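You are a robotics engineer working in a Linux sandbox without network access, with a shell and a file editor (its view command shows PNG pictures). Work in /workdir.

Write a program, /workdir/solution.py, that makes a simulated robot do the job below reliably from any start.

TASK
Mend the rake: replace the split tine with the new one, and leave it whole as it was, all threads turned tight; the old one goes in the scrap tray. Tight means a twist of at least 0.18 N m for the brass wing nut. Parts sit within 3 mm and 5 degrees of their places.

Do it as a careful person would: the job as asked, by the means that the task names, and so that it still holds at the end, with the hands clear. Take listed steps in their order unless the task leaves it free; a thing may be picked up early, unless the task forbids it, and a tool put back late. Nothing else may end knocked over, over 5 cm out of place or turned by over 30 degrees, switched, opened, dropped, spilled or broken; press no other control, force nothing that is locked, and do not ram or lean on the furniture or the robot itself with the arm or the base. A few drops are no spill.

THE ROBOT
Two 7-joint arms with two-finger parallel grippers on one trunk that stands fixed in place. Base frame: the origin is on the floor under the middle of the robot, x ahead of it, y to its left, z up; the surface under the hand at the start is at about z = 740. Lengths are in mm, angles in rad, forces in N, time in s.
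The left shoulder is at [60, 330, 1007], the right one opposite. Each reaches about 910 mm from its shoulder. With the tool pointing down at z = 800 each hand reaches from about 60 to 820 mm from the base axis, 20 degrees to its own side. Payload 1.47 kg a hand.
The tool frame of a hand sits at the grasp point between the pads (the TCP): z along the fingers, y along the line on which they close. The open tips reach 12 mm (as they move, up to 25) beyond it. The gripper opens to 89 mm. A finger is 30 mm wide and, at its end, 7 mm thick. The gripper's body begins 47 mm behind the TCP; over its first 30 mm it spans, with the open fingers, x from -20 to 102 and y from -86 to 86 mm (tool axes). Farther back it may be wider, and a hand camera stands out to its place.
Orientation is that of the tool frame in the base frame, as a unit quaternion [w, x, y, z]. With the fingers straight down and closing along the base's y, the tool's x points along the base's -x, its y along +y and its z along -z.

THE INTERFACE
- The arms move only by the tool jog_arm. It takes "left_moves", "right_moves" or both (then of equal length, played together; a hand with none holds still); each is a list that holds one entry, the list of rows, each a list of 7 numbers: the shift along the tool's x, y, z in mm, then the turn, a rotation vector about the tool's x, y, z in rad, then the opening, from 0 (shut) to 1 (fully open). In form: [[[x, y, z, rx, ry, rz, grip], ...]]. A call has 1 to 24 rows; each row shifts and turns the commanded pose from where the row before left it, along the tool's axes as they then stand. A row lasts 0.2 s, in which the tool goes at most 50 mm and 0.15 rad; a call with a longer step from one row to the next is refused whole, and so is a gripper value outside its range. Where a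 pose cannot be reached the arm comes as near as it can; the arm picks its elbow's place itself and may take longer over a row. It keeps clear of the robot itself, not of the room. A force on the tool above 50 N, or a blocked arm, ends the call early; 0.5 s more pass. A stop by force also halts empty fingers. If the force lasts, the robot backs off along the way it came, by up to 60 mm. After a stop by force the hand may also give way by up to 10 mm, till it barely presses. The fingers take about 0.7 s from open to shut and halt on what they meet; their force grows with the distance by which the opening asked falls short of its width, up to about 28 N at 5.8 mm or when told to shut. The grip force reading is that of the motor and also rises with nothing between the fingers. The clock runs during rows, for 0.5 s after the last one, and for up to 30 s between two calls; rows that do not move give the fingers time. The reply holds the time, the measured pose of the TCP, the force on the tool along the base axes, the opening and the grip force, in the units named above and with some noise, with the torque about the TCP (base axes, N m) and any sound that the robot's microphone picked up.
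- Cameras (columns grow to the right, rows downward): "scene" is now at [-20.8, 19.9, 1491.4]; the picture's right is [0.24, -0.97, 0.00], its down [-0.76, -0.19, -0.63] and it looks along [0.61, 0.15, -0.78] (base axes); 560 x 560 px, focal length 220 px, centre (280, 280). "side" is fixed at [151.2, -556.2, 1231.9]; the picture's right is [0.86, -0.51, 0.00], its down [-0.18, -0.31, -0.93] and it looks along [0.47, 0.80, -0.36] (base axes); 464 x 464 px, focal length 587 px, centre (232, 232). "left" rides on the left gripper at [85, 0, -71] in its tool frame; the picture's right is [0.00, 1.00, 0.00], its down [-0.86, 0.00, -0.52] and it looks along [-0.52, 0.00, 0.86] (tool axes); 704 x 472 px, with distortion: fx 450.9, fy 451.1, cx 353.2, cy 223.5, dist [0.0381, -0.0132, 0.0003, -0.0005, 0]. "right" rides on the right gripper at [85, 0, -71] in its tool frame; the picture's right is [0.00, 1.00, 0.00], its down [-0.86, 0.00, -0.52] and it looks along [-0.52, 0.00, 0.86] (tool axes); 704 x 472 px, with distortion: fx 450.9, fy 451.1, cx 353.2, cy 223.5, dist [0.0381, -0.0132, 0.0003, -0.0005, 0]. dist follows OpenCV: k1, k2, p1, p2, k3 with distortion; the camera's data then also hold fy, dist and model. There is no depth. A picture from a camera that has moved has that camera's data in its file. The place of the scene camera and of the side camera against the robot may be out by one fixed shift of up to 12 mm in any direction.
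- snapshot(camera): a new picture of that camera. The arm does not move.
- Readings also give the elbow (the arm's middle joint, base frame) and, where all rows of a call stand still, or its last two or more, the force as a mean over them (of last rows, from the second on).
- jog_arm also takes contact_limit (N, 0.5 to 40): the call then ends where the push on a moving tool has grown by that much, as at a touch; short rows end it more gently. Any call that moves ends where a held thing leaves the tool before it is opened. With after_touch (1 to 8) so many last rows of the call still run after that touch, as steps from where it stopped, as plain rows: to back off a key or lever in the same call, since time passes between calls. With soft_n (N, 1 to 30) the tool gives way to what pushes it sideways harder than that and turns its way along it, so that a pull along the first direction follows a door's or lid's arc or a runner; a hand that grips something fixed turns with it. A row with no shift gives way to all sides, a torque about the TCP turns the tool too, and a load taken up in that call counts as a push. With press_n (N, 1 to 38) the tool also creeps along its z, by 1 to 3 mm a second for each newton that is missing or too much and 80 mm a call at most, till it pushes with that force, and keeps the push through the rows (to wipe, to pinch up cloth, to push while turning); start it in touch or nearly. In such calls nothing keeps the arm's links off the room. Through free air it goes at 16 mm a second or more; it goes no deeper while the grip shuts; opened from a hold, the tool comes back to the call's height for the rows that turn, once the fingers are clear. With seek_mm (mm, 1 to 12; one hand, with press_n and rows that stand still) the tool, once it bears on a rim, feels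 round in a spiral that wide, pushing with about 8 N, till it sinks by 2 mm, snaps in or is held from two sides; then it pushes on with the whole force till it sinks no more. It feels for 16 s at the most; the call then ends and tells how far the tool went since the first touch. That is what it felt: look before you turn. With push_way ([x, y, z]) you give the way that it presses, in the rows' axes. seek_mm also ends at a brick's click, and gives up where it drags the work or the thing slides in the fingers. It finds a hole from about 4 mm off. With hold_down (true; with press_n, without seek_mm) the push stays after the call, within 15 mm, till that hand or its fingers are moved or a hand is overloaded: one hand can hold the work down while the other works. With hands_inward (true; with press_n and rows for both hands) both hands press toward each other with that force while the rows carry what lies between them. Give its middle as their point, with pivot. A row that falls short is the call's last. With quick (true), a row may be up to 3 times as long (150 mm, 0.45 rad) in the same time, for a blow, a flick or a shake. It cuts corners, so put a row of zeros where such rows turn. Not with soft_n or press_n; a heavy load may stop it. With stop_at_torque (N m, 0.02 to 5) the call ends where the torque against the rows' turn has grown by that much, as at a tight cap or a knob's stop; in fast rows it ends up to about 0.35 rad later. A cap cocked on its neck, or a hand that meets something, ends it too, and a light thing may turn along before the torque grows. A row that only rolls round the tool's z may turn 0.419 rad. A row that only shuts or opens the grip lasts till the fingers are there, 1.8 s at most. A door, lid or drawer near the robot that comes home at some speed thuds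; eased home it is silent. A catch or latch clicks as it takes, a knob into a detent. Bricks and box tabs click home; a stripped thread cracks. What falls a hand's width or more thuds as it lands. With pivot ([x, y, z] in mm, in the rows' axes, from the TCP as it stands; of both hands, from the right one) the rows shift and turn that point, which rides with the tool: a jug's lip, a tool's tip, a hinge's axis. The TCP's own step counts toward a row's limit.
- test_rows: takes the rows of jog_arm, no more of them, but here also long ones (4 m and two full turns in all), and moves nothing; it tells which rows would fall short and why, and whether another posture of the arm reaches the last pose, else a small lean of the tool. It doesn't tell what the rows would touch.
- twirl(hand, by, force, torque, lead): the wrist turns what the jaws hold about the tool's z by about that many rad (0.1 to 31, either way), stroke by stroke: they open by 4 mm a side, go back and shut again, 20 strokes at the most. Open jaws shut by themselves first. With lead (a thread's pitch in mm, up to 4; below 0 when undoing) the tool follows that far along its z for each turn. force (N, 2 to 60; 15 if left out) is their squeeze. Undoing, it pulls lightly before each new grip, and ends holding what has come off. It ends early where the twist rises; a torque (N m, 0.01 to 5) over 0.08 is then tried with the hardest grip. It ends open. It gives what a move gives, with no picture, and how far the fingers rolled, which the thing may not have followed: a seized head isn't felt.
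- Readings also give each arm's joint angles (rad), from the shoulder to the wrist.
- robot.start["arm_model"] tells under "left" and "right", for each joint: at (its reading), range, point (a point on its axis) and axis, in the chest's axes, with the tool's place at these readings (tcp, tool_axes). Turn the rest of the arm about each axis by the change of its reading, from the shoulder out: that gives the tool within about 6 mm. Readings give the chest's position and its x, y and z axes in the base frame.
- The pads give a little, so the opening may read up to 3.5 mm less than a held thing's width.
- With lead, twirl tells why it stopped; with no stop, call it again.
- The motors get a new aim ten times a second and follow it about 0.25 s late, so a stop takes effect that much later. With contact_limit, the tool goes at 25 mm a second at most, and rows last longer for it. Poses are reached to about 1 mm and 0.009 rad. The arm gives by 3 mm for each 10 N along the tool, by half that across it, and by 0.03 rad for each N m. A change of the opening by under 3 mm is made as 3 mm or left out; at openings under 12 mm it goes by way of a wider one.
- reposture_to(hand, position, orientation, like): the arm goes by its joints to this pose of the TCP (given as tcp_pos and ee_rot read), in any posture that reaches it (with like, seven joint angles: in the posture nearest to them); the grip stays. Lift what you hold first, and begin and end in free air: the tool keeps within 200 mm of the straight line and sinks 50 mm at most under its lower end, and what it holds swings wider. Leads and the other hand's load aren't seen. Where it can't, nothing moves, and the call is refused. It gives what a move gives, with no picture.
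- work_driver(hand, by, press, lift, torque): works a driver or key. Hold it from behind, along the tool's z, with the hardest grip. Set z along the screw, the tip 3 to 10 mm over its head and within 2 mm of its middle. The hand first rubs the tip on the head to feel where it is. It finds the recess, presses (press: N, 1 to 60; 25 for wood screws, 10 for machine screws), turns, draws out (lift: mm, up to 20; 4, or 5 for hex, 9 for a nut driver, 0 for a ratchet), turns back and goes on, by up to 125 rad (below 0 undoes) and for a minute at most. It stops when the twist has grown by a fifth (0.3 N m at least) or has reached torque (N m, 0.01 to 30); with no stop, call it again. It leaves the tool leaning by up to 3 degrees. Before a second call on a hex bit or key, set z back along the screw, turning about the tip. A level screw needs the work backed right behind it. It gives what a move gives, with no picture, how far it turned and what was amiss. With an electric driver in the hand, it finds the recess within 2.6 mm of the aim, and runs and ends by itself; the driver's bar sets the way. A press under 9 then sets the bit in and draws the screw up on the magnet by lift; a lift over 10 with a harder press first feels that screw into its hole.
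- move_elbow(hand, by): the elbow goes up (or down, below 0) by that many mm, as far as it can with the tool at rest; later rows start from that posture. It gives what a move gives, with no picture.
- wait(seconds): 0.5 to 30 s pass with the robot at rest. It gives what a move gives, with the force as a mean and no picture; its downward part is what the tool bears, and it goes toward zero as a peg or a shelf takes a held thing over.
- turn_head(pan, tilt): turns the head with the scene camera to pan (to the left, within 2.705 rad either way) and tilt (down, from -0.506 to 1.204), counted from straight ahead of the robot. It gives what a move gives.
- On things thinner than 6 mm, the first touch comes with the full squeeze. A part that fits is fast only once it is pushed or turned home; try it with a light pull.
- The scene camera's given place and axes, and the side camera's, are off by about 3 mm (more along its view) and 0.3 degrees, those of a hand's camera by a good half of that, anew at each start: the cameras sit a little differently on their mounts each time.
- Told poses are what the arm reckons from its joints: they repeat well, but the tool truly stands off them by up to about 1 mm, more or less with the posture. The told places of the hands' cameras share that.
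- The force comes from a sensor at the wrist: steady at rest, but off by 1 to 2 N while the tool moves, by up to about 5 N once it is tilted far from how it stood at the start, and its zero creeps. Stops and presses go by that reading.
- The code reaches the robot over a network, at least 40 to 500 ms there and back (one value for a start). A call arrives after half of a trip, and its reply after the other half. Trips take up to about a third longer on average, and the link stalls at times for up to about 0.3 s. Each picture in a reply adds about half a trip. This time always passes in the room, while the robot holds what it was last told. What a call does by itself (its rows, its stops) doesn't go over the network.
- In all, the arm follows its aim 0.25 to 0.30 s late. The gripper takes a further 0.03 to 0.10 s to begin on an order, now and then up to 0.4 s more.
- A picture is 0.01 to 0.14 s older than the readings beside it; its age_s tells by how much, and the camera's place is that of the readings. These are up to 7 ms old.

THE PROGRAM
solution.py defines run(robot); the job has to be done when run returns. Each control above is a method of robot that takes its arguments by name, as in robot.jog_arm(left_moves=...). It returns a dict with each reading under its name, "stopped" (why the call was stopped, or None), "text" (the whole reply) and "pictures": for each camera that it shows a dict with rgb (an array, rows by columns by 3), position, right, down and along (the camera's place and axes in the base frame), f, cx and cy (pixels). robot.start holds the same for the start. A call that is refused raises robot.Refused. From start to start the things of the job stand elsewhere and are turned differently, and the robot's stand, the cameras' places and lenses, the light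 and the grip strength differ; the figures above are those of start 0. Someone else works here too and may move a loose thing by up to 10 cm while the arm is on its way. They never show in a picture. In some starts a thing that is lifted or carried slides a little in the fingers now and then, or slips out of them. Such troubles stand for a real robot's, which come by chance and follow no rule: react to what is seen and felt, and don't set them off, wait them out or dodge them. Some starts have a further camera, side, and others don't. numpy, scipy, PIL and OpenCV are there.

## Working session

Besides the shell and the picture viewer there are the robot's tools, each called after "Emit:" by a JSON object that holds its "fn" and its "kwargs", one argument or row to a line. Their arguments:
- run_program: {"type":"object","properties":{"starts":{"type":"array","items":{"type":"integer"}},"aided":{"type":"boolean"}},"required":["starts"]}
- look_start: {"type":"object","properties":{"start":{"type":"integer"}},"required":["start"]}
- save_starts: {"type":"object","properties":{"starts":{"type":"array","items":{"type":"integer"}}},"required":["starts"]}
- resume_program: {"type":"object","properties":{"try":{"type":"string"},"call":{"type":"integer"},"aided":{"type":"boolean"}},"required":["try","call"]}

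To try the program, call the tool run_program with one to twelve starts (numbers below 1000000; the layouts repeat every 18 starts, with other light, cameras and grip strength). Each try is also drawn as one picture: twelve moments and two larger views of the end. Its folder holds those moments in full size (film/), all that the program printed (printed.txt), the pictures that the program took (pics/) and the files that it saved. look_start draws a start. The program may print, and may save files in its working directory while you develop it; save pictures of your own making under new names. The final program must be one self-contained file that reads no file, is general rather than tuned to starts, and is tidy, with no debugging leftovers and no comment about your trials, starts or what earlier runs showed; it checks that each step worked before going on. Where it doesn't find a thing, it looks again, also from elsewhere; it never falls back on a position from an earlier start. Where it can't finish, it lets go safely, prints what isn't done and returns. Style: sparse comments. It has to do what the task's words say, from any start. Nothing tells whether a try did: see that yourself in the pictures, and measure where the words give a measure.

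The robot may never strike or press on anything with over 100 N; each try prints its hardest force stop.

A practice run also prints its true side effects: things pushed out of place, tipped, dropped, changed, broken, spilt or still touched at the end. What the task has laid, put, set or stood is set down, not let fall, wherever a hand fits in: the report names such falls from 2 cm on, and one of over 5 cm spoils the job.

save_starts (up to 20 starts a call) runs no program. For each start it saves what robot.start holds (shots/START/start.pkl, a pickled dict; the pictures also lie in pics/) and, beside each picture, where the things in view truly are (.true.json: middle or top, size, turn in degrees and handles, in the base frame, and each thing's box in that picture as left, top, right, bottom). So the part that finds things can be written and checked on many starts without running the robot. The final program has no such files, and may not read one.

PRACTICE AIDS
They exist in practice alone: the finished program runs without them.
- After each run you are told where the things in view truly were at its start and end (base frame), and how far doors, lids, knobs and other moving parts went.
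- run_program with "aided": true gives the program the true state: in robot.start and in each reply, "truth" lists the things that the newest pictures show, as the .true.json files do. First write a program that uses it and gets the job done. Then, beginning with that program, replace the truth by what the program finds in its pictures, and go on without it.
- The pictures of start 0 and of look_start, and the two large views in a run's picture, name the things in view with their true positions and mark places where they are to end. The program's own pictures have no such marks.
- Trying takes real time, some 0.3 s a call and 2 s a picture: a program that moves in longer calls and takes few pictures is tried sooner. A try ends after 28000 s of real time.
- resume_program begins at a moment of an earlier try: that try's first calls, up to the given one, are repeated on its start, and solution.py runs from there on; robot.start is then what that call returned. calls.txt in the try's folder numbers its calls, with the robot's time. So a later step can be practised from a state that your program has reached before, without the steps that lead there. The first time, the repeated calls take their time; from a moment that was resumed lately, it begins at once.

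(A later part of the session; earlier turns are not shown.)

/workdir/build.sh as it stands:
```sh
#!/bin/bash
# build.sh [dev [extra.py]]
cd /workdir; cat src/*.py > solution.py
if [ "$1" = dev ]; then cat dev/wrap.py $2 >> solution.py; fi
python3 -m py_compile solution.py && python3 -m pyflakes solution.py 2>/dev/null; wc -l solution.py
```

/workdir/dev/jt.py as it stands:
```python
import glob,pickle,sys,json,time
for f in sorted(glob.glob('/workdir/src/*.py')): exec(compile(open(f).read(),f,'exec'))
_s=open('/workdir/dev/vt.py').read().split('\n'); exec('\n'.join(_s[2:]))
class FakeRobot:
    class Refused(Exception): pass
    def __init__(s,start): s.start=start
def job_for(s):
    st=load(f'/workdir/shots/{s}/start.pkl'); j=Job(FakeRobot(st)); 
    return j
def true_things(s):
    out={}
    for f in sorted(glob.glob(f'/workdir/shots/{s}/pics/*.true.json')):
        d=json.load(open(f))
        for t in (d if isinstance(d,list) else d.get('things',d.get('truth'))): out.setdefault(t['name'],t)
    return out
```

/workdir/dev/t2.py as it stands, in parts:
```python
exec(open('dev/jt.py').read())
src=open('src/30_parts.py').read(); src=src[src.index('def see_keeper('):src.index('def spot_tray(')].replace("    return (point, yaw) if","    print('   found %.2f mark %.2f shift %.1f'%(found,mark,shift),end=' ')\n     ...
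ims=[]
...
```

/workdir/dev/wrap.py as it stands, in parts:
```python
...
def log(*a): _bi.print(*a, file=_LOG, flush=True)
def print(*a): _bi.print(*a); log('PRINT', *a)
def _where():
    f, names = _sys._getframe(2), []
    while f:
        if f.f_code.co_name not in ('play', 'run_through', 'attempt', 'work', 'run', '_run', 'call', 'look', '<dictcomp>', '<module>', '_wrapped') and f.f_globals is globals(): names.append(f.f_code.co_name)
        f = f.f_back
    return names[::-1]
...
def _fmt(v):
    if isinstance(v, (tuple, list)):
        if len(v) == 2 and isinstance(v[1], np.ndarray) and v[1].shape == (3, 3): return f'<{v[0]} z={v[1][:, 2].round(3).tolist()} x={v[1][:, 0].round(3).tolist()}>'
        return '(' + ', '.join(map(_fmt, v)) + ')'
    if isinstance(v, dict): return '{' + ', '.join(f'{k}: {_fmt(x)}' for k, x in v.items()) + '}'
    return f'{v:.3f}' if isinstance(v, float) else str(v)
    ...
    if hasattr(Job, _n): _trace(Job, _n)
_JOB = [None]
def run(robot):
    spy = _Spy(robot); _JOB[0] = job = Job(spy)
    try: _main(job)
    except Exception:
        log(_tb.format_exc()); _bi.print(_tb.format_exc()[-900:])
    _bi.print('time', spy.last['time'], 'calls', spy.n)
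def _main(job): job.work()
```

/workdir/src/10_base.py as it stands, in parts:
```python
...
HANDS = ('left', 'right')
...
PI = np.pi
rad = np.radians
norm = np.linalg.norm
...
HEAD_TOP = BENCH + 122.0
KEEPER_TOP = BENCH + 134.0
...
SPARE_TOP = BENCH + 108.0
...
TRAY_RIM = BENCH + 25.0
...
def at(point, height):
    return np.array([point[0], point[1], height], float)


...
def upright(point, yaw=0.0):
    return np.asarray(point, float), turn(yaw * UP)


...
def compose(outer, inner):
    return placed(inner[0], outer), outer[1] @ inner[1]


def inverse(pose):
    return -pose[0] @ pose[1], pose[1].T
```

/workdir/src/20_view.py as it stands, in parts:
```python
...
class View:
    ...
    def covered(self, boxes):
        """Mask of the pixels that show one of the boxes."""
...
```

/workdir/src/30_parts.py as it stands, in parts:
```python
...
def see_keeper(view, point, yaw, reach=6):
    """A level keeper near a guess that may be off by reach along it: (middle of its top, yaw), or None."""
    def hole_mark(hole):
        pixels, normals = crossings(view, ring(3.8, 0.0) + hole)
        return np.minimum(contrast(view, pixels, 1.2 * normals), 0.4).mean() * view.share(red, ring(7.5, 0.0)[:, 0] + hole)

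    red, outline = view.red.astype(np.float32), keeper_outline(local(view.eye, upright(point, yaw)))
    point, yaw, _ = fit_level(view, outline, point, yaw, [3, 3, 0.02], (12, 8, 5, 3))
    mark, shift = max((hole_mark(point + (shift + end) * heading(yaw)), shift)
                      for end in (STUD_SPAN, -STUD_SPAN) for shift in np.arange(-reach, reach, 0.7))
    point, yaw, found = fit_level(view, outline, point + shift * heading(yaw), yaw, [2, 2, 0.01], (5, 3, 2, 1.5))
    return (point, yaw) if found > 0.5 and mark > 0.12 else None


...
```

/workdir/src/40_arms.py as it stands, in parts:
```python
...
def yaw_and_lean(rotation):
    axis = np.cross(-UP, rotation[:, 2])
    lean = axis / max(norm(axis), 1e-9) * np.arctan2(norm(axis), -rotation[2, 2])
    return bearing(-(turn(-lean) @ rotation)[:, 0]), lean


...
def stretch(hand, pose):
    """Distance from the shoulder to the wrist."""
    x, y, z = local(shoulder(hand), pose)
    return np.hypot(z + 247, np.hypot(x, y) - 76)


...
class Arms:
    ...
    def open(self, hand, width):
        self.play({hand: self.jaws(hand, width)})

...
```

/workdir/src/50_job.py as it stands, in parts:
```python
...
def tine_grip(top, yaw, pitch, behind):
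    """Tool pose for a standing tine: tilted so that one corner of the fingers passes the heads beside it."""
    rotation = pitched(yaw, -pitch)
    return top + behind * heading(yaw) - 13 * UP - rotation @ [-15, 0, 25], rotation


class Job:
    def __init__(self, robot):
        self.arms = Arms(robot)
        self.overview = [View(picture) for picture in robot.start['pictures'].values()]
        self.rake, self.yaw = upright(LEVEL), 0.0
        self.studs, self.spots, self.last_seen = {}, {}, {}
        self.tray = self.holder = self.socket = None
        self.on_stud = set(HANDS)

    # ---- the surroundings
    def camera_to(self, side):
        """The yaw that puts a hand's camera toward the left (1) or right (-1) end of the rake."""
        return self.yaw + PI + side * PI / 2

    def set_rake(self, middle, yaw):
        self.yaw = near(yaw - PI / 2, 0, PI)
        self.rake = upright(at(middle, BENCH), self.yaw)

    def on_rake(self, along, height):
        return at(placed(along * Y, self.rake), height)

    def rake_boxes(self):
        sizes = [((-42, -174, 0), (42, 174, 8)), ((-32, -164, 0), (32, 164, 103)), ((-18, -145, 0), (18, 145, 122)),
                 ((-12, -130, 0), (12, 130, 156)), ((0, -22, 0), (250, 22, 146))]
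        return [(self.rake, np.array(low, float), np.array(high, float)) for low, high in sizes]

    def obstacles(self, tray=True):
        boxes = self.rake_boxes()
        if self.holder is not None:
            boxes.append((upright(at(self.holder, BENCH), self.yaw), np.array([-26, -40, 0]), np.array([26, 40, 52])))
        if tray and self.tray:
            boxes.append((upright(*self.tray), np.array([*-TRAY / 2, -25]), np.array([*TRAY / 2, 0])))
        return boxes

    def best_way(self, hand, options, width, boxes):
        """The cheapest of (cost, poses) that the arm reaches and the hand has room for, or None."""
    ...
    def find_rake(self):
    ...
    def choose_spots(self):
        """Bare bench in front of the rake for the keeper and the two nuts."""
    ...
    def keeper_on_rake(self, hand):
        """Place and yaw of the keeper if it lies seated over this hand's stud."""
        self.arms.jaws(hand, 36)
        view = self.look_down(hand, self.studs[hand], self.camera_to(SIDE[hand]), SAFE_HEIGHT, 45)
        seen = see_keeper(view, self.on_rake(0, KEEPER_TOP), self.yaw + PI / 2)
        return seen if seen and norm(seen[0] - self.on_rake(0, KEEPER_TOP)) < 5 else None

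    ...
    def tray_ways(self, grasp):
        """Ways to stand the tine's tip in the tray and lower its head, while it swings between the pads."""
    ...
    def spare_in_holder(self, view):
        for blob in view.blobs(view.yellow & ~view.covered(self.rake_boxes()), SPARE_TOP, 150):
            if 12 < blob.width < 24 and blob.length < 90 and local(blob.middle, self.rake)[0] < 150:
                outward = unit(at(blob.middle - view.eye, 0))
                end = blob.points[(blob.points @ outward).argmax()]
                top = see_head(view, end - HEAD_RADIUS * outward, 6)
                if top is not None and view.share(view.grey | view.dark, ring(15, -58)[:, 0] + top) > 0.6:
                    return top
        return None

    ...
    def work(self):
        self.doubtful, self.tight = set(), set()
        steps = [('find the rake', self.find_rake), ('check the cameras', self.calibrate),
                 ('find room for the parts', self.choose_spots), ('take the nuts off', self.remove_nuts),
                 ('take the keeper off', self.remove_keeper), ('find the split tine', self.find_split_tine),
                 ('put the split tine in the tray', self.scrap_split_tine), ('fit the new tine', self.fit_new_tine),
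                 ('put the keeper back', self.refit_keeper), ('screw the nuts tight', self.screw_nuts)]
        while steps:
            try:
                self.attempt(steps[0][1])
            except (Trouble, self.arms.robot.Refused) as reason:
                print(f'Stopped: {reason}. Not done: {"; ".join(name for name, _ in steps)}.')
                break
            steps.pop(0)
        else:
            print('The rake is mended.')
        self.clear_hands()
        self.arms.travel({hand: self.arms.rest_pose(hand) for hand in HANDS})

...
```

View /tmp/m.png

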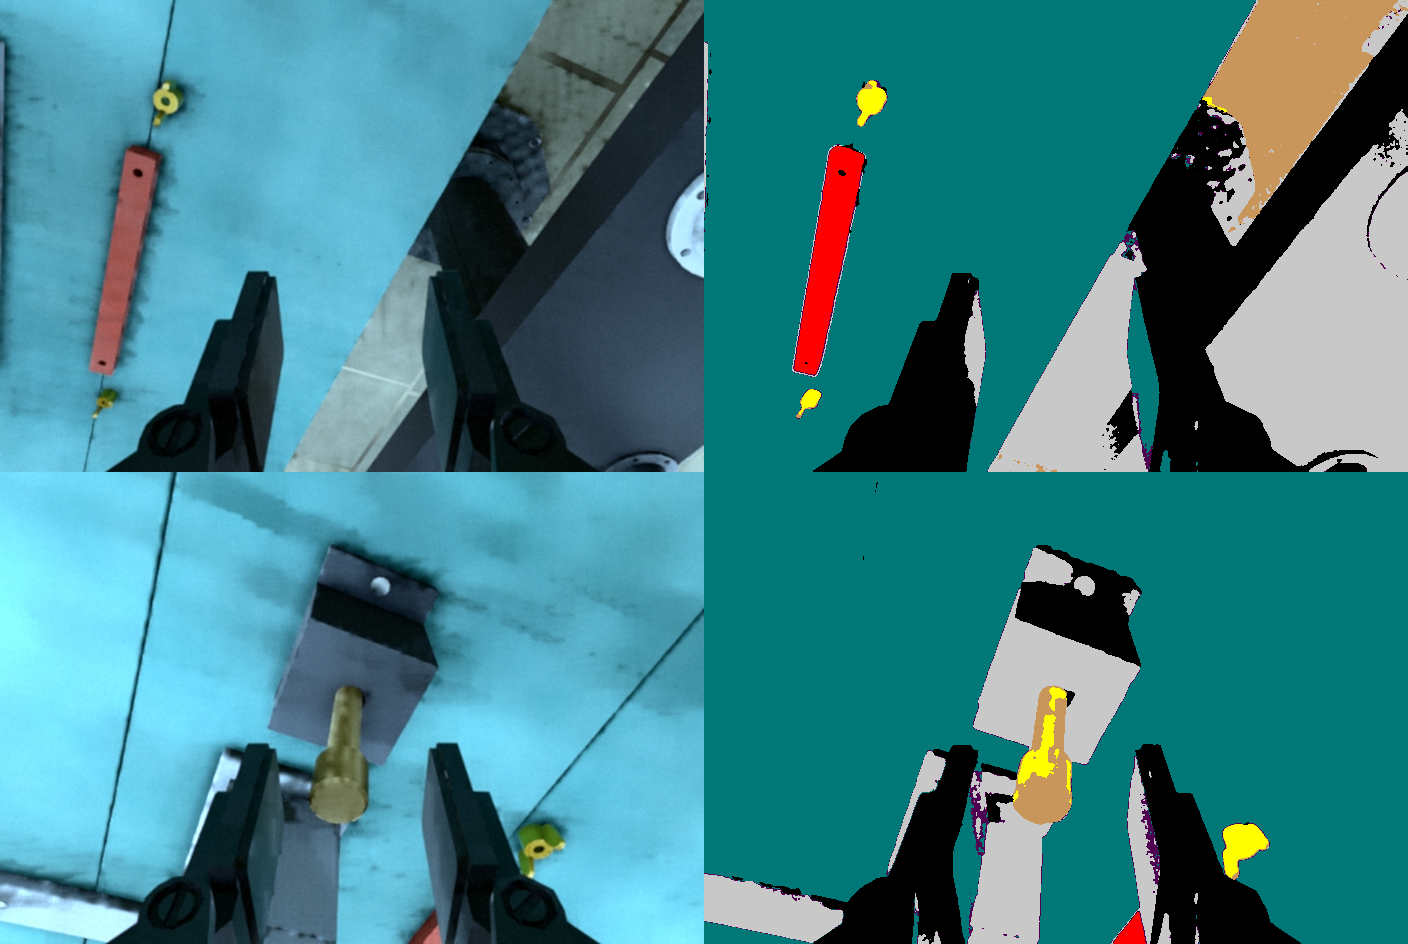

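```bash
cd /workdir && python3 - <<'E'
s=open('src/30_parts.py').read()
s=s.replace("found > 0.5 and mark > 0.12","found > 0.42 and mark > 0.12"); open('src/30_parts.py','w').write(s)
s=open('src/50_job.py').read()
s=s.replace("view.yellow & ~view.covered(self.rake_boxes()), SPARE_TOP","view.yellow & ~view.covered(self.rake_boxes()[2:]), SPARE_TOP")
s=s.replace("norm(seen[0] - self.on_rake(0, KEEPER_TOP)) < 5 else","norm(seen[0] - self.on_rake(0, KEEPER_TOP)) < 7 else")
s=s.replace("        self.doubtful, self.tight = set(), set()\n","")
s=s.replace("        self.on_stud = set(HANDS)\n","        self.on_stud, self.doubtful, self.tight = set(HANDS), set(), set()\n")
open('src/50_job.py','w').write(s)
s=open('dev/wrap.py').read()
s=s.replace("_JOB = [None]\n",'''_JOB = [None]
_SKIP = []
_attempt = Job.attempt
def _attempt_logged(job, step):
    if step.__name__ in _SKIP: return
    state = {k: v for k, v in job.__dict__.items() if k not in ('arms', 'overview')}
    arms = {k: getattr(job.arms, k) for k in ('opening', 'held', 'mount_error')}
    _pickle.dump((state, arms), open(f'state_{job.arms.robot.n:03d}_{step.__name__}.pk', 'wb'))
    log('STEP', step.__name__, 'after call', job.arms.robot.n, 't', job.arms.state['time'], 'studs', _fmt(job.studs), 'err', _fmt(job.arms.mount_error))
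    return _attempt(job, step)
Job.attempt = _attempt_logged
''').replace("'attempt', 'work'","'attempt', '_attempt_logged', 'work'")
open('dev/wrap.py','w').write(s)
E
cat > dev/t3.py <<'E'
exec(open('dev/jt.py').read())
import itertools
for s in list(range(18))+list(range(100,120)):
    T=true_things(s); j=job_for(s); c=np.array(T['keeper strip']['centre']) if 'keeper strip' in T else None
    j.wider_looks=lambda: iter([None]); got=[]
    j.find_nuts=lambda: got.append(j.rake) or True
    t0=time.time()
    try: j.find_rake(); msg='rake off %s yaw %.1f'%((j.rake[0]-c)[:2].round(),np.degrees(j.yaw))
    except Trouble as e: msg='NO RAKE'
    j.set_rake(c,PI/2)
    try: j.choose_spots(); msg+=' spots '+' '.join(str((v-c)[:2].round().astype(int)) for v in j.spots.values())
    except Trouble as e: msg+=' NO SPOTS '+str(list(j.spots))
    if 'scrap tray' in T and s<18:
        j.tray=(at(T['scrap tray']['centre'],TRAY_RIM),rad(T['scrap tray']['yaw']))
        top=j.on_rake(-28,HEAD_TOP); g=tine_grip(top,j.camera_to(-1),rad(30),6); grasp=compose(inverse(g),upright(top,j.camera_to(-1)))
        way=j.best_way('left',j.tray_ways(grasp),26,j.obstacles(tray=False))
        msg+=' tray '+str(j.tray[0][:2])+(' NO WAY' if way is None else ' '+' '.join('%d/%s/%d'%(np.degrees(yaw_and_lean(p[1])[0]),np.degrees(yaw_and_lean(p[1])[1][:2]).round().astype(int),stretch('left',p)) for p in way[::3]))
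    print(s,c[:2],len(j.overview),msg,'%.1fs'%(time.time()-t0))
E
python3 dev/t3.py
```

```text
0 [570.  80.] 4 rake off [-6.  3.] yaw -0.4 spots [-165    0] [-150  215] [-150 -215] tray [664. 287.] -64/[-18  -9]/483 -64/[0 0]/508 0.0s
1 [570. 130.] 4 rake off [-8. -0.] yaw -1.1 spots [-165    0] [-150  215] [-150 -215] tray [713. 287.] -78/[-20  -4]/558 -78/[0 0]/567 0.0s
2 [670. -70.] 4 rake off [8. 1.] yaw -0.9 spots [-165    0] [-150  215] [-150 -215] 0.0s
3 [570. -20.] 4 rake off [-0. -6.] yaw -0.7 spots [-165    0] [-150  215] [-150 -215] 0.0s
4 [570.  80.] 4 rake off [-3. -1.] yaw -0.4 spots [-165    0] [-150  215] [-150 -215] 0.0s
5 [670.  30.] 4 rake off [10.  5.] yaw 0.6 spots [-165    0] [-150  215] [-150 -215] 0.0s
6 [620.  30.] 4 rake off [1. 3.] yaw -0.2 spots [-165    0] [-150  215] [-150 -215] 0.0s
7 [670. -20.] 4 rake off [3. 8.] yaw -1.3 spots [-165    0] [-150  215] [-150 -215] 0.0s
8 [620. -20.] 4 rake off [-1.  6.] yaw -0.1 spots [-165    0] [-180  215] [-150 -215] tray [502. 273.] -59/[-17 -10]/314 -59/[0 0]/344 0.0s
9 [570. -20.] 4 rake off [  4. -10.] yaw 0.3 spots [-165    0] [-150  215] [-150 -215] tray [560. 291.] -59/[-17 -10]/373 -59/[0 0]/401 0.0s
10 [620. -20.] 4 rake off [-2.  6.] yaw 1.2 spots [-165    0] [-150  215] [-150 -215] tray [645. 274.] -98/[-20   3]/530 -98/[0 0]/515 0.0s
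11 [570.  30.] 4 rake off [-2.  1.] yaw 0.8 spots [-165    0] [-150  215] [-150 -215] 0.0s
12 [ 570. -120.] 4 rake off [3. 4.] yaw -0.8 spots [-165    0] [-150  215] [-150 -215] tray [601. 206.] 114/[18  8]/561 114/[0 0]/507 0.0s
13 [620. -20.] 4 rake off [2. 8.] yaw -0.3 spots [-165    0] [-150  215] [-150 -215] 0.0s
14 [620. -70.] 4 rake off [ 4. -2.] yaw 0.5 spots [-165    0] [-150  215] [-150 -215] 0.0s
15 [570.  30.] 4 rake off [1. 0.] yaw -0.7 spots [-165    0] [-150  215] [-150 -215] tray [477. 339.] -118/[-18   9]/415 -118/[0 0]/365 0.0s
16 [670.  30.] 4 rake off [2. 9.] yaw -0.1 spots [-165    0] [-150  215] [-150 -215] tray [596. 318.] -117/[-18   9]/524 -117/[0 0]/481 0.0s
17 [ 570. -120.] 4 rake off [-4. 11.] yaw -0.8 spots [-165    0] [-150  215] [-150 -215] 0.0s
100 [620. -20.] 4 rake off [-3.  2.] yaw -0.4 spots [-165    0] [-150  215] [-150 -215] 0.0s
101 [570.  30.] 4 rake off [-7. -0.] yaw 0.3 spots [-165    0] [-150  215] [-150 -215] 0.0s
102 [ 570. -120.] 4 rake off [-6. -9.] yaw 0.5 spots [-165    0] [-150  215] [-150 -215] 0.0s
103 [620. -20.] 4 rake off [-9.  5.] yaw -0.4 spots [-165    0] [-150  215] [-150 -215] 0.0s
104 [620. -70.] 4 rake off [ 4. -6.] yaw 0.0 spots [-165    0] [-150  215] [-150 -215] 0.0s
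105 [570.  30.] 4 rake off [ 7. 17.] yaw -0.5 spots [-165    0] [-150  215] [-150 -215] 0.0s
106 [670.  30.] 4 rake off [-0.  5.] yaw -0.3 spots [-165    0] [-180  215] [-150 -215] 0.0s
107 [ 570. -120.] 4 rake off [-6. -2.] yaw 0.2 spots [-165    0] [-150  215] [-150 -215] 0.0s
108 [570.  80.] 4 rake off [-1. -1.] yaw -0.9 spots [-165    0] [-150  215] [-150 -215] 0.0s
109 [570. 130.] 4 rake off [ 6. 14.] yaw -0.3 spots [-165    0] [-150  215] [-150 -215] 0.0s
110 [670. -70.] 4 rake off [-4.  1.] yaw 0.1 spots [-165    0] [-150  215] [-150 -215] 0.0s
111 [570. -20.] 4 rake off [-5. -3.] yaw 0.0 spots [-165    0] [-150  215] [-150 -215] 0.0s
112 [570.  80.] 4 rake off [-2. -1.] yaw 0.1 spots [-165    0] [-150  215] [-150 -215] 0.0s
113 [670.  30.] 4 rake off [-15.  -4.] yaw 0.1 spots [-165    0] [-150  215] [-150 -215] 0.0s
114 [620.  30.] 4 rake off [-5.  6.] yaw 0.2 spots [-165    0] [-150  215] [-150 -215] 0.0s
115 [670. -20.] 4 rake off [-12.   3.] yaw 0.5 spots [-165    0] [-150  215] [-150 -215] 0.0s
116 [620. -20.] 4 rake off [-10.   1.] yaw -1.1 spots [-165    0] [-190  215] [-150 -215] 0.0s
117 [570. -20.] 4 rake off [-4. -0.] yaw -0.8 spots [-165    0] [-150  215] [-150 -215] 0.0s
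118 [620. -20.] 4 rake off [-10.  15.] yaw -0.1 spots [-165    0] [-150  215] [-150 -215] 0.0s
119 [570.  30.] 4 rake off [ 7. -2.] yaw -0.1 spots [-165    0] [-150  215] [-150 -215] 0.0s
```

```bash
cd /workdir && cat > dev/t4.py <<'E'
exec(open('dev/jt.py').read())
for s,tr in ((2,(771,180,-107)),(5,(727,312,-100)),(2,(771,180,-60)),(2,(771,180,-120)),(2,(790,150,-90)),(5,(790,280,-90))):
    T=true_things(s); j=job_for(s); c=np.array(T['keeper strip']['centre']); j.set_rake(c,PI/2)
    j.tray=(at(tr,TRAY_RIM),rad(tr[2]))
    top=j.on_rake(-28,HEAD_TOP); g=tine_grip(top,j.camera_to(-1),rad(30),6); grasp=compose(inverse(g),upright(top,j.camera_to(-1)))
    way=j.best_way('left',j.tray_ways(grasp),26,j.obstacles(tray=False))
    print(s,tr,(' NO WAY' if way is None else ' '.join('%s %d/%s/%d'%(p[0].round(),np.degrees(yaw_and_lean(p[1])[0]),np.degrees(yaw_and_lean(p[1])[1][:2]).round().astype(int),stretch('left',p)) for p in way)))
E
python3 dev/t4.py; ./build.sh dev
```

```text
2 (771, 180, -107) [769. 212. 824.] -108/[-21  -1]/629 [774. 220. 810.] -107/[-15  -4]/625 [777. 224. 794.] -107/[-9 -6]/621 [780. 225. 777.] -107/[-2 -8]/618
5 (727, 312, -100) [732. 342. 825.] -100/[-20   3]/620 [734. 350. 811.] -100/[-13   2]/613 [735. 355. 795.] -100/[-7  1]/606 [735. 357. 777.] -100/[0 0]/599
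2 (771, 180, -60) [756. 206. 825.] -59/[-17 -10]/582 [752. 214. 811.] -59/[-12  -7]/592 [749. 218. 795.] -59/[-6 -3]/605 [748. 219. 777.] -59/[0 0]/621
2 (771, 180, -120) [767. 217. 822.] -122/[-25  -3]/619 [775. 223. 808.] -121/[-20  -7]/611 [781. 225. 793.] -120/[-14 -10]/604 [786. 223. 776.] -119/[ -8 -14]/597
2 (790, 150, -90) [779. 180. 824.] -91/[-20  -8]/615 [781. 189. 810.] -90/[-13  -8]/618 [783. 194. 794.] -90/[-7 -8]/622 [786. 195. 777.] -90/[ 0 -8]/629
5 (790, 280, -90) [779. 310. 824.] -91/[-20  -8]/615 [781. 319. 810.] -90/[-13  -8]/614 [783. 324. 794.] -90/[-7 -8]/614 [786. 325. 777.] -90/[ 0 -8]/616
1420 solution.py
```

Emit:
{"fn": "run_program", "kwargs": {
  "starts": [200,206,210,213]
}}

```text
start 200: the program ran to its end; ended at 500 s after 275 calls; force stops 0; side effects: none; picture: runs/008_start200/film.png
truly, at the start (base frame, mm): tine middle [670.0, 14.0, 812.0], turned -90.0 degrees; tine middle [670.0, -14.0, 812.0], turned -90.0 degrees; tine middle [670.0, -42.0, 812.0], turned -90.0 degrees; tine middle [670.0, -70.0, 812.0], turned -90.0 degrees; tine middle [670.0, -320.0, 798.0], turned -90.0 degrees; tine middle [670.0, -126.0, 812.0], turned -90.0 degrees; tine middle [670.0, -154.0, 812.0], turned -90.0 degrees; keeper strip middle [670.0, -70.0, 868.0], turned -90.0 degrees; brass wing nut middle [670.0, 42.0, 884.0], turned -90.0 degrees; brass wing nut middle [670.0, -182.0, 884.0], turned -90.0 degrees; split tine middle [670.0, -98.0, 812.0], turned -90.0 degrees; rake scrap top [771.0, 180.0, 744.0], turned -107.0 degrees; olive rake middle [784.0, -70.0, 853.0], turned -90.0 degrees
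truly, at the end (base frame, mm): tine middle [670.0, 14.0, 812.0], turned -90.0 degrees; tine middle [670.0, -14.0, 812.0], turned -90.0 degrees; tine middle [670.0, -42.0, 812.0], turned -90.0 degrees; tine middle [670.0, -70.0, 812.0], turned -90.0 degrees; tine middle [670.0, -97.0, 812.0], turned -92.0 degrees; tine middle [670.0, -125.0, 812.0], turned -90.0 degrees; tine middle [670.0, -154.0, 812.0], turned -90.0 degrees; keeper strip middle [669.0, -69.0, 868.0], turned -90.0 degrees; brass wing nut middle [670.0, 43.0, 890.0], turned -90.0 degrees; brass wing nut middle [519.0, -284.0, 750.0], turned 89.0 degrees; split tine middle [774.0, 175.0, 750.0], turned 158.0 degrees; rake scrap top [771.0, 180.0, 744.0], turned -107.0 degrees
Stopped: the right nut will not go onto its stud. Not done: screw the nuts tight.
time 499.9 calls 275

start 206: the program ran to its end; ended at 668 s after 317 calls; force stops 0; side effects: none; picture: runs/008_start206/film.png
truly, at the start (base frame, mm): tine middle [620.0, 64.0, 812.0], turned -90.0 degrees; tine middle [620.0, 36.0, 812.0], turned -90.0 degrees; tine middle [620.0, 8.0, 812.0], turned -90.0 degrees; tine middle [620.0, -20.0, 812.0], turned -90.0 degrees; tine middle [620.0, -270.0, 798.0], turned -90.0 degrees; tine middle [620.0, -76.0, 812.0], turned -90.0 degrees; tine middle [620.0, -104.0, 812.0], turned -90.0 degrees; keeper strip middle [620.0, -20.0, 868.0], turned -90.0 degrees; brass wing nut middle [620.0, 92.0, 884.0], turned -90.0 degrees; brass wing nut middle [620.0, -132.0, 884.0], turned -90.0 degrees; split tine middle [620.0, -48.0, 812.0], turned -90.0 degrees; rake scrap top [502.0, 273.0, 744.0], turned -60.0 degrees; scrap tray middle [502.0, 273.0, 752.0],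 turned -60.0 degrees; olive rake middle [734.0, -20.0, 853.0], turned -90.0 degrees
truly, at the end (base frame, mm): tine middle [621.0, 64.0, 812.0], turned -92.0 degrees; tine middle [621.0, 36.0, 812.0], turned -92.0 degrees; tine middle [621.0, 8.0, 812.0], turned -90.0 degrees; tine middle [620.0, -20.0, 812.0], turned -90.0 degrees; tine middle [621.0, -48.0, 812.0], turned -91.0 degrees; tine middle [621.0, -76.0, 812.0], turned -90.0 degrees; tine middle [621.0, -104.0, 812.0], turned -90.0 degrees; keeper strip middle [621.0, -20.0, 868.0], turned -90.0 degrees; brass wing nut middle [621.0, 92.0, 884.0], turned -145.0 degrees; brass wing nut middle [620.0, -132.0, 884.0], turned 160.0 degrees; split tine middle [506.0, 269.0, 750.0], turned -157.0 degrees; rake scrap top [502.0, 273.0, 744.0], turned -60.0 degrees; scrap tray middle [502.0, 273.0, 752.0], turned -60.0 degrees
Trying again: the nut is no longer where it was.
The left nut is tight at 0.64 N m.
Trying again: the right nut does not draw down.
The right nut is tight at 0.52 N m.
The rake is mended.
time 667.4 calls 317

start 210: the program ran to its end; ended at 676 s after 336 calls; force stops 0; side effects: none; picture: runs/008_start210/film.png
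truly, at the start (base frame, mm): tine middle [570.0, -36.0, 812.0], turned -90.0 degrees; tine middle [570.0, -64.0, 812.0], turned -90.0 degrees; tine middle [570.0, -92.0, 812.0], turned -90.0 degrees; tine middle [570.0, -120.0, 812.0], turned -90.0 degrees; tine middle [570.0, -370.0, 798.0], turned -90.0 degrees; tine middle [570.0, -176.0, 812.0], turned -90.0 degrees; tine middle [570.0, -204.0, 812.0], turned -90.0 degrees; keeper strip middle [570.0, -120.0, 868.0], turned -90.0 degrees; brass wing nut middle [570.0, -8.0, 884.0], turned -90.0 degrees; brass wing nut middle [570.0, -232.0, 884.0], turned -90.0 degrees; split tine middle [570.0, -148.0, 812.0], turned -90.0 degrees; rake scrap top [601.0, 206.0, 744.0], turned -66.0 degrees; olive rake middle [684.0, -120.0, 853.0], turned -90.0 degrees; scrap tray middle [601.0, 206.0, 752.0], turned -66.0 degrees
truly, at the end (base frame, mm): tine middle [570.0, -36.0, 812.0], turned -90.0 degrees; tine middle [570.0, -64.0, 812.0], turned -90.0 degrees; tine middle [570.0, -92.0, 812.0], turned -90.0 degrees; tine middle [570.0, -120.0, 812.0], turned -90.0 degrees; tine middle [570.0, -148.0, 812.0], turned -90.0 degrees; tine middle [570.0, -176.0, 812.0], turned -90.0 degrees; tine middle [570.0, -204.0, 812.0], turned -90.0 degrees; keeper strip middle [570.0, -120.0, 868.0], turned -90.0 degrees; brass wing nut middle [571.0, -8.0, 884.0], turned -153.0 degrees; brass wing nut middle [570.0, -232.0, 884.0], turned 158.0 degrees; split tine middle [599.0, 208.0, 750.0], turned 3.0 degrees; rake scrap top [601.0, 206.0, 744.0], turned -66.0 degrees; olive rake middle [684.0, -120.0, 853.0], turned -90.0 degrees; scrap tray middle [601.0, 206.0, 752.0], turned -66.0 degrees
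Trying again: the left nut does not draw down.
The left nut is tight at 0.72 N m.
The right nut is tight at 0.64 N m.
The rake is mended.
time 675.8 calls 336

start 213: the program ran to its end; ended at 240 s after 105 calls; force stops 0; side effects: none; picture: runs/008_start213/film.png
truly, at the start (base frame, mm): tine middle [570.0, 114.0, 812.0], turned -90.0 degrees; tine middle [570.0, 86.0, 812.0], turned -90.0 degrees; tine middle [570.0, 58.0, 812.0], turned -90.0 degrees; tine middle [570.0, 30.0, 812.0], turned -90.0 degrees; tine middle [570.0, -220.0, 798.0], turned -90.0 degrees; tine middle [570.0, -26.0, 812.0], turned -90.0 degrees; tine middle [570.0, -54.0, 812.0], turned -90.0 degrees; keeper strip middle [570.0, 30.0, 868.0], turned -90.0 degrees; brass wing nut middle [570.0, 142.0, 884.0], turned -90.0 degrees; brass wing nut middle [570.0, -82.0, 884.0], turned -90.0 degrees; split tine middle [570.0, 2.0, 812.0], turned -90.0 degrees; rake scrap top [477.0, 339.0, 744.0], turned -118.0 degrees; olive rake middle [684.0, 30.0, 853.0], turned -90.0 degrees; scrap tray middle [477.0, 339.0, 752.0], turned -118.0 degrees
truly, at the end (base frame, mm): tine middle [569.0, 114.0, 812.0], turned -90.0 degrees; tine middle [569.0, 86.0, 812.0], turned -90.0 degrees; tine middle [570.0, 58.0, 812.0], turned -89.0 degrees; tine middle [570.0, 30.0, 812.0], turned -89.0 degrees; tine middle [570.0, -220.0, 798.0], turned -90.0 degrees; tine middle [570.0, -26.0, 812.0], turned -90.0 degrees; tine middle [570.0, -54.0, 812.0], turned -90.0 degrees; keeper strip middle [405.0, 30.0, 746.0], turned -90.0 degrees; brass wing nut middle [399.0, 245.0, 750.0], turned 69.0 degrees; brass wing nut middle [421.0, -185.0, 750.0], turned 76.0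 degrees; split tine middle [476.0, 337.0, 750.0], turned 126.0 degrees; rake scrap top [477.0, 339.0, 744.0], turned -118.0 degrees; scrap tray middle [477.0, 339.0, 752.0], turned -118.0 degrees; olive rake middle [684.0, 30.0, 853.0], turned -90.0 degrees
Stopped: the new tine is gone. Not done: fit the new tine; put the keeper back; screw the nuts tight.
time 240.0 calls 105
```

```bash
cd /workdir; ls runs | tail -5; grep -h STEP runs/008_start206/log.txt | cut -c1-220; echo; W=170 dev/lg 008_start213 88 105
```

```text
006_start5
008_start200
008_start206
008_start210
008_start213
STEP find_rake after call 0 t 0.0 studs {} err {left: [0. 0. 0.], right: [0. 0. 0.]}
STEP calibrate after call 4 t 6.8 studs {left: [621.01  93.98 886.  ], right: [ 618.11 -131.21  886.  ]} err {left: [0. 0. 0.], right: [0. 0. 0.]}
STEP choose_spots after call 13 t 18.7 studs {left: [620.23  91.56 886.  ], right: [ 619.51 -131.49  886.  ]} err {left: [-0.86  2.07 -1.  ], right: [ 1.55  0.12 -1.55]}
STEP remove_nuts after call 13 t 18.7 studs {left: [620.23  91.56 886.  ], right: [ 619.51 -131.49  886.  ]} err {left: [-0.86  2.07 -1.  ], right: [ 1.55  0.12 -1.55]}
STEP remove_keeper after call 60 t 157.9 studs {left: [620.3   91.65 886.  ], right: [ 619.64 -131.59  886.  ]} err {left: [-0.86  2.07 -1.  ], right: [ 1.55  0.12 -1.55]}
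STEP find_split_tine after call 77 t 188.5 studs {left: [620.3   91.65 886.  ], right: [ 619.64 -131.59  886.  ]} err {left: [-0.86  2.07 -1.  ], right: [ 1.55  0.12 -1.55]}
STEP scrap_split_tine after call 80 t 197.9 studs {left: [620.3   91.65 886.  ], right: [ 619.64 -131.59  886.  ]} err {left: [-0.86  2.07 -1.  ], right: [ 1.55  0.12 -1.55]}
STEP fit_new_tine after call 101 t 245.7 studs {left: [620.3   91.65 886.  ], right: [ 619.64 -131.59  886.  ]} err {left: [-0.86  2.07 -1.  ], right: [ 1.55  0.12 -1.55]}
STEP refit_keeper after call 125 t 290.7 studs {left: [620.3   91.65 886.  ], right: [ 619.64 -131.59  886.  ]} err {left: [-0.86  2.07 -1.  ], right: [ 1.55  0.12 -1.55]}
STEP screw_nuts after call 159 t 347.4 studs {left: [619.89  91.21 886.  ], right: [ 619.99 -131.73  886.  ]} err {left: [-0.86  2.07 -1.  ], right: [ 1.55  0.12 -1.55]}

88 scrap_split_tine.draw_tine.grip t=198.5 l p=[570.0 8.2 877.9] y=90.0 l=[-30. -0.] F=[-0.8 0.7 -0.1] T=0.04 w=16.0
89 draw_tine.rise.go t=200.4 l p=[570.0 8.6 890.4] y=90.0 l=[-30. -0.] F=[-0.8 0.8 -0.1] T=0.06 w=16.0
90 draw_tine.rise.go t=203.1 l p=[570.2 8.3 985.1] y=90.0 l=[-30. -0.] F=[-0.9 0.7 0.1] T=0.06 w=16.0
 draw_tine -> <[-3.33 -0. 16.44] z=[0.5 0.0 -0.866] x=[-0.866 0.0 -0.5]>
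91 lay_in_tray.look_down.travel t=208.2 l p=[484.3 353.1 959.7] y=242.1 l=[-0.1 0.1] F=[0.1 -0.2 -0.2] T=-0.01 w=16.0
 spot_tray -> ([477.59 339.51 765.] 1.085)
 fit_held -> (<[-3.44 0.2 17.11] z=[0.484 -0.002 -0.875] x=[-0.875 0.002 -0.484]> 0.663)
 held_tine -> <[-3.33 -0. 16.44] z=[0.5 0.0 -0.866] x=[-0.866 0.0 -0.5]>
93 scrap_split_tine.lay_in_tray.go t=211.7 l p=[491.5 366.8 836.9] y=242.1 l=[-17.8 9.2] F=[-0.3 -0.1 -0.3] T=0.0 w=16.0
94 scrap_split_tine.lay_in_tray.feel t=217.0 l p=[498.9 379.4 776.6] y=242.3 l=[-0.2 0.3] F=[0.0 -0.3 0.5] T=-0.02 w=15.6
95 scrap_split_tine.lay_in_tray.open t=218.1 l p=[499.3 379.6 776.6] y=242.3 l=[-0.1 0.1] F=[0.3 -0.1 -0.1] T=-0.01 w=25.7
96 lay_in_tray.rise.go t=219.8 l p=[499.4 379.3 816.1] y=242.3 l=[-0.1 0.1] F=[0.0 0.0 -0.4] T=-0.01 w=25.7
97 lay_in_tray.look_down.travel t=222.3 l p=[484.2 352.6 940.3] y=242.1 l=[0.1 0.1] F=[0.3 0.2 -0.1] T=-0.01 w=25.7
 spot_tray -> ([477.81 340.04 765.] 1.083)
 tine_in_tray -> True
STEP fit_new_tine after call 98 t 222.3 studs {left: [570.02 141.62 886.] right: [570.08 -82.84 886.]} err {left: [-2.18 3.96 -0.65] right: [1.24 1.52 2.08]}
99 search.look_down.travel t=227.5 r p=[570.0 -255.6 979.7] y=90.2 l=[-0.1 -0.1] F=[0.2 0.0 -0.1] T=0.01 w=60.5
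 see_head -> [570.09 -221.39 848.]
101 fit_new_tine.draw_tine.travel t=232.3 r p=[569.9 -224.9 913.8] y=269.8 l=[19.8 0.] F=[0.3 -0.2 0.3] T=0.03 w=32.4
 see_head -> None
 draw_tine -> None
PRINT Stopped: the new tine is gone. Not done: fit the new tine; put the keeper back; screw the nuts tight.
103 _main.clear_hands.go t=233.8 l p=[484.2 352.6 940.3] y=242.1 l=[0.1 0.1] F=[0.0 -0.2 -0.2] T=0.0 w=25.7
104 _main.clear_hands.go t=235.3 r p=[570.4 -224.7 936.4] y=269.8 l=[19.8 0.] F=[0.2 -0.2 0.1] T=0.01 w=32.4
105 _main.travel t=240.0 l p=[380.2 339.5 1016.0] y=269.8 l=[-0.1 -0.1] F=[0.3 0.0 -0.3] T=0.01 w=25.7
105 _main.travel t=240.0 r p=[380.0 -340.7 1014.5] y=90.2 l=[0.1 -0.2] F=[0.2 0.1 0.1] T=0.01 w=32.4
```

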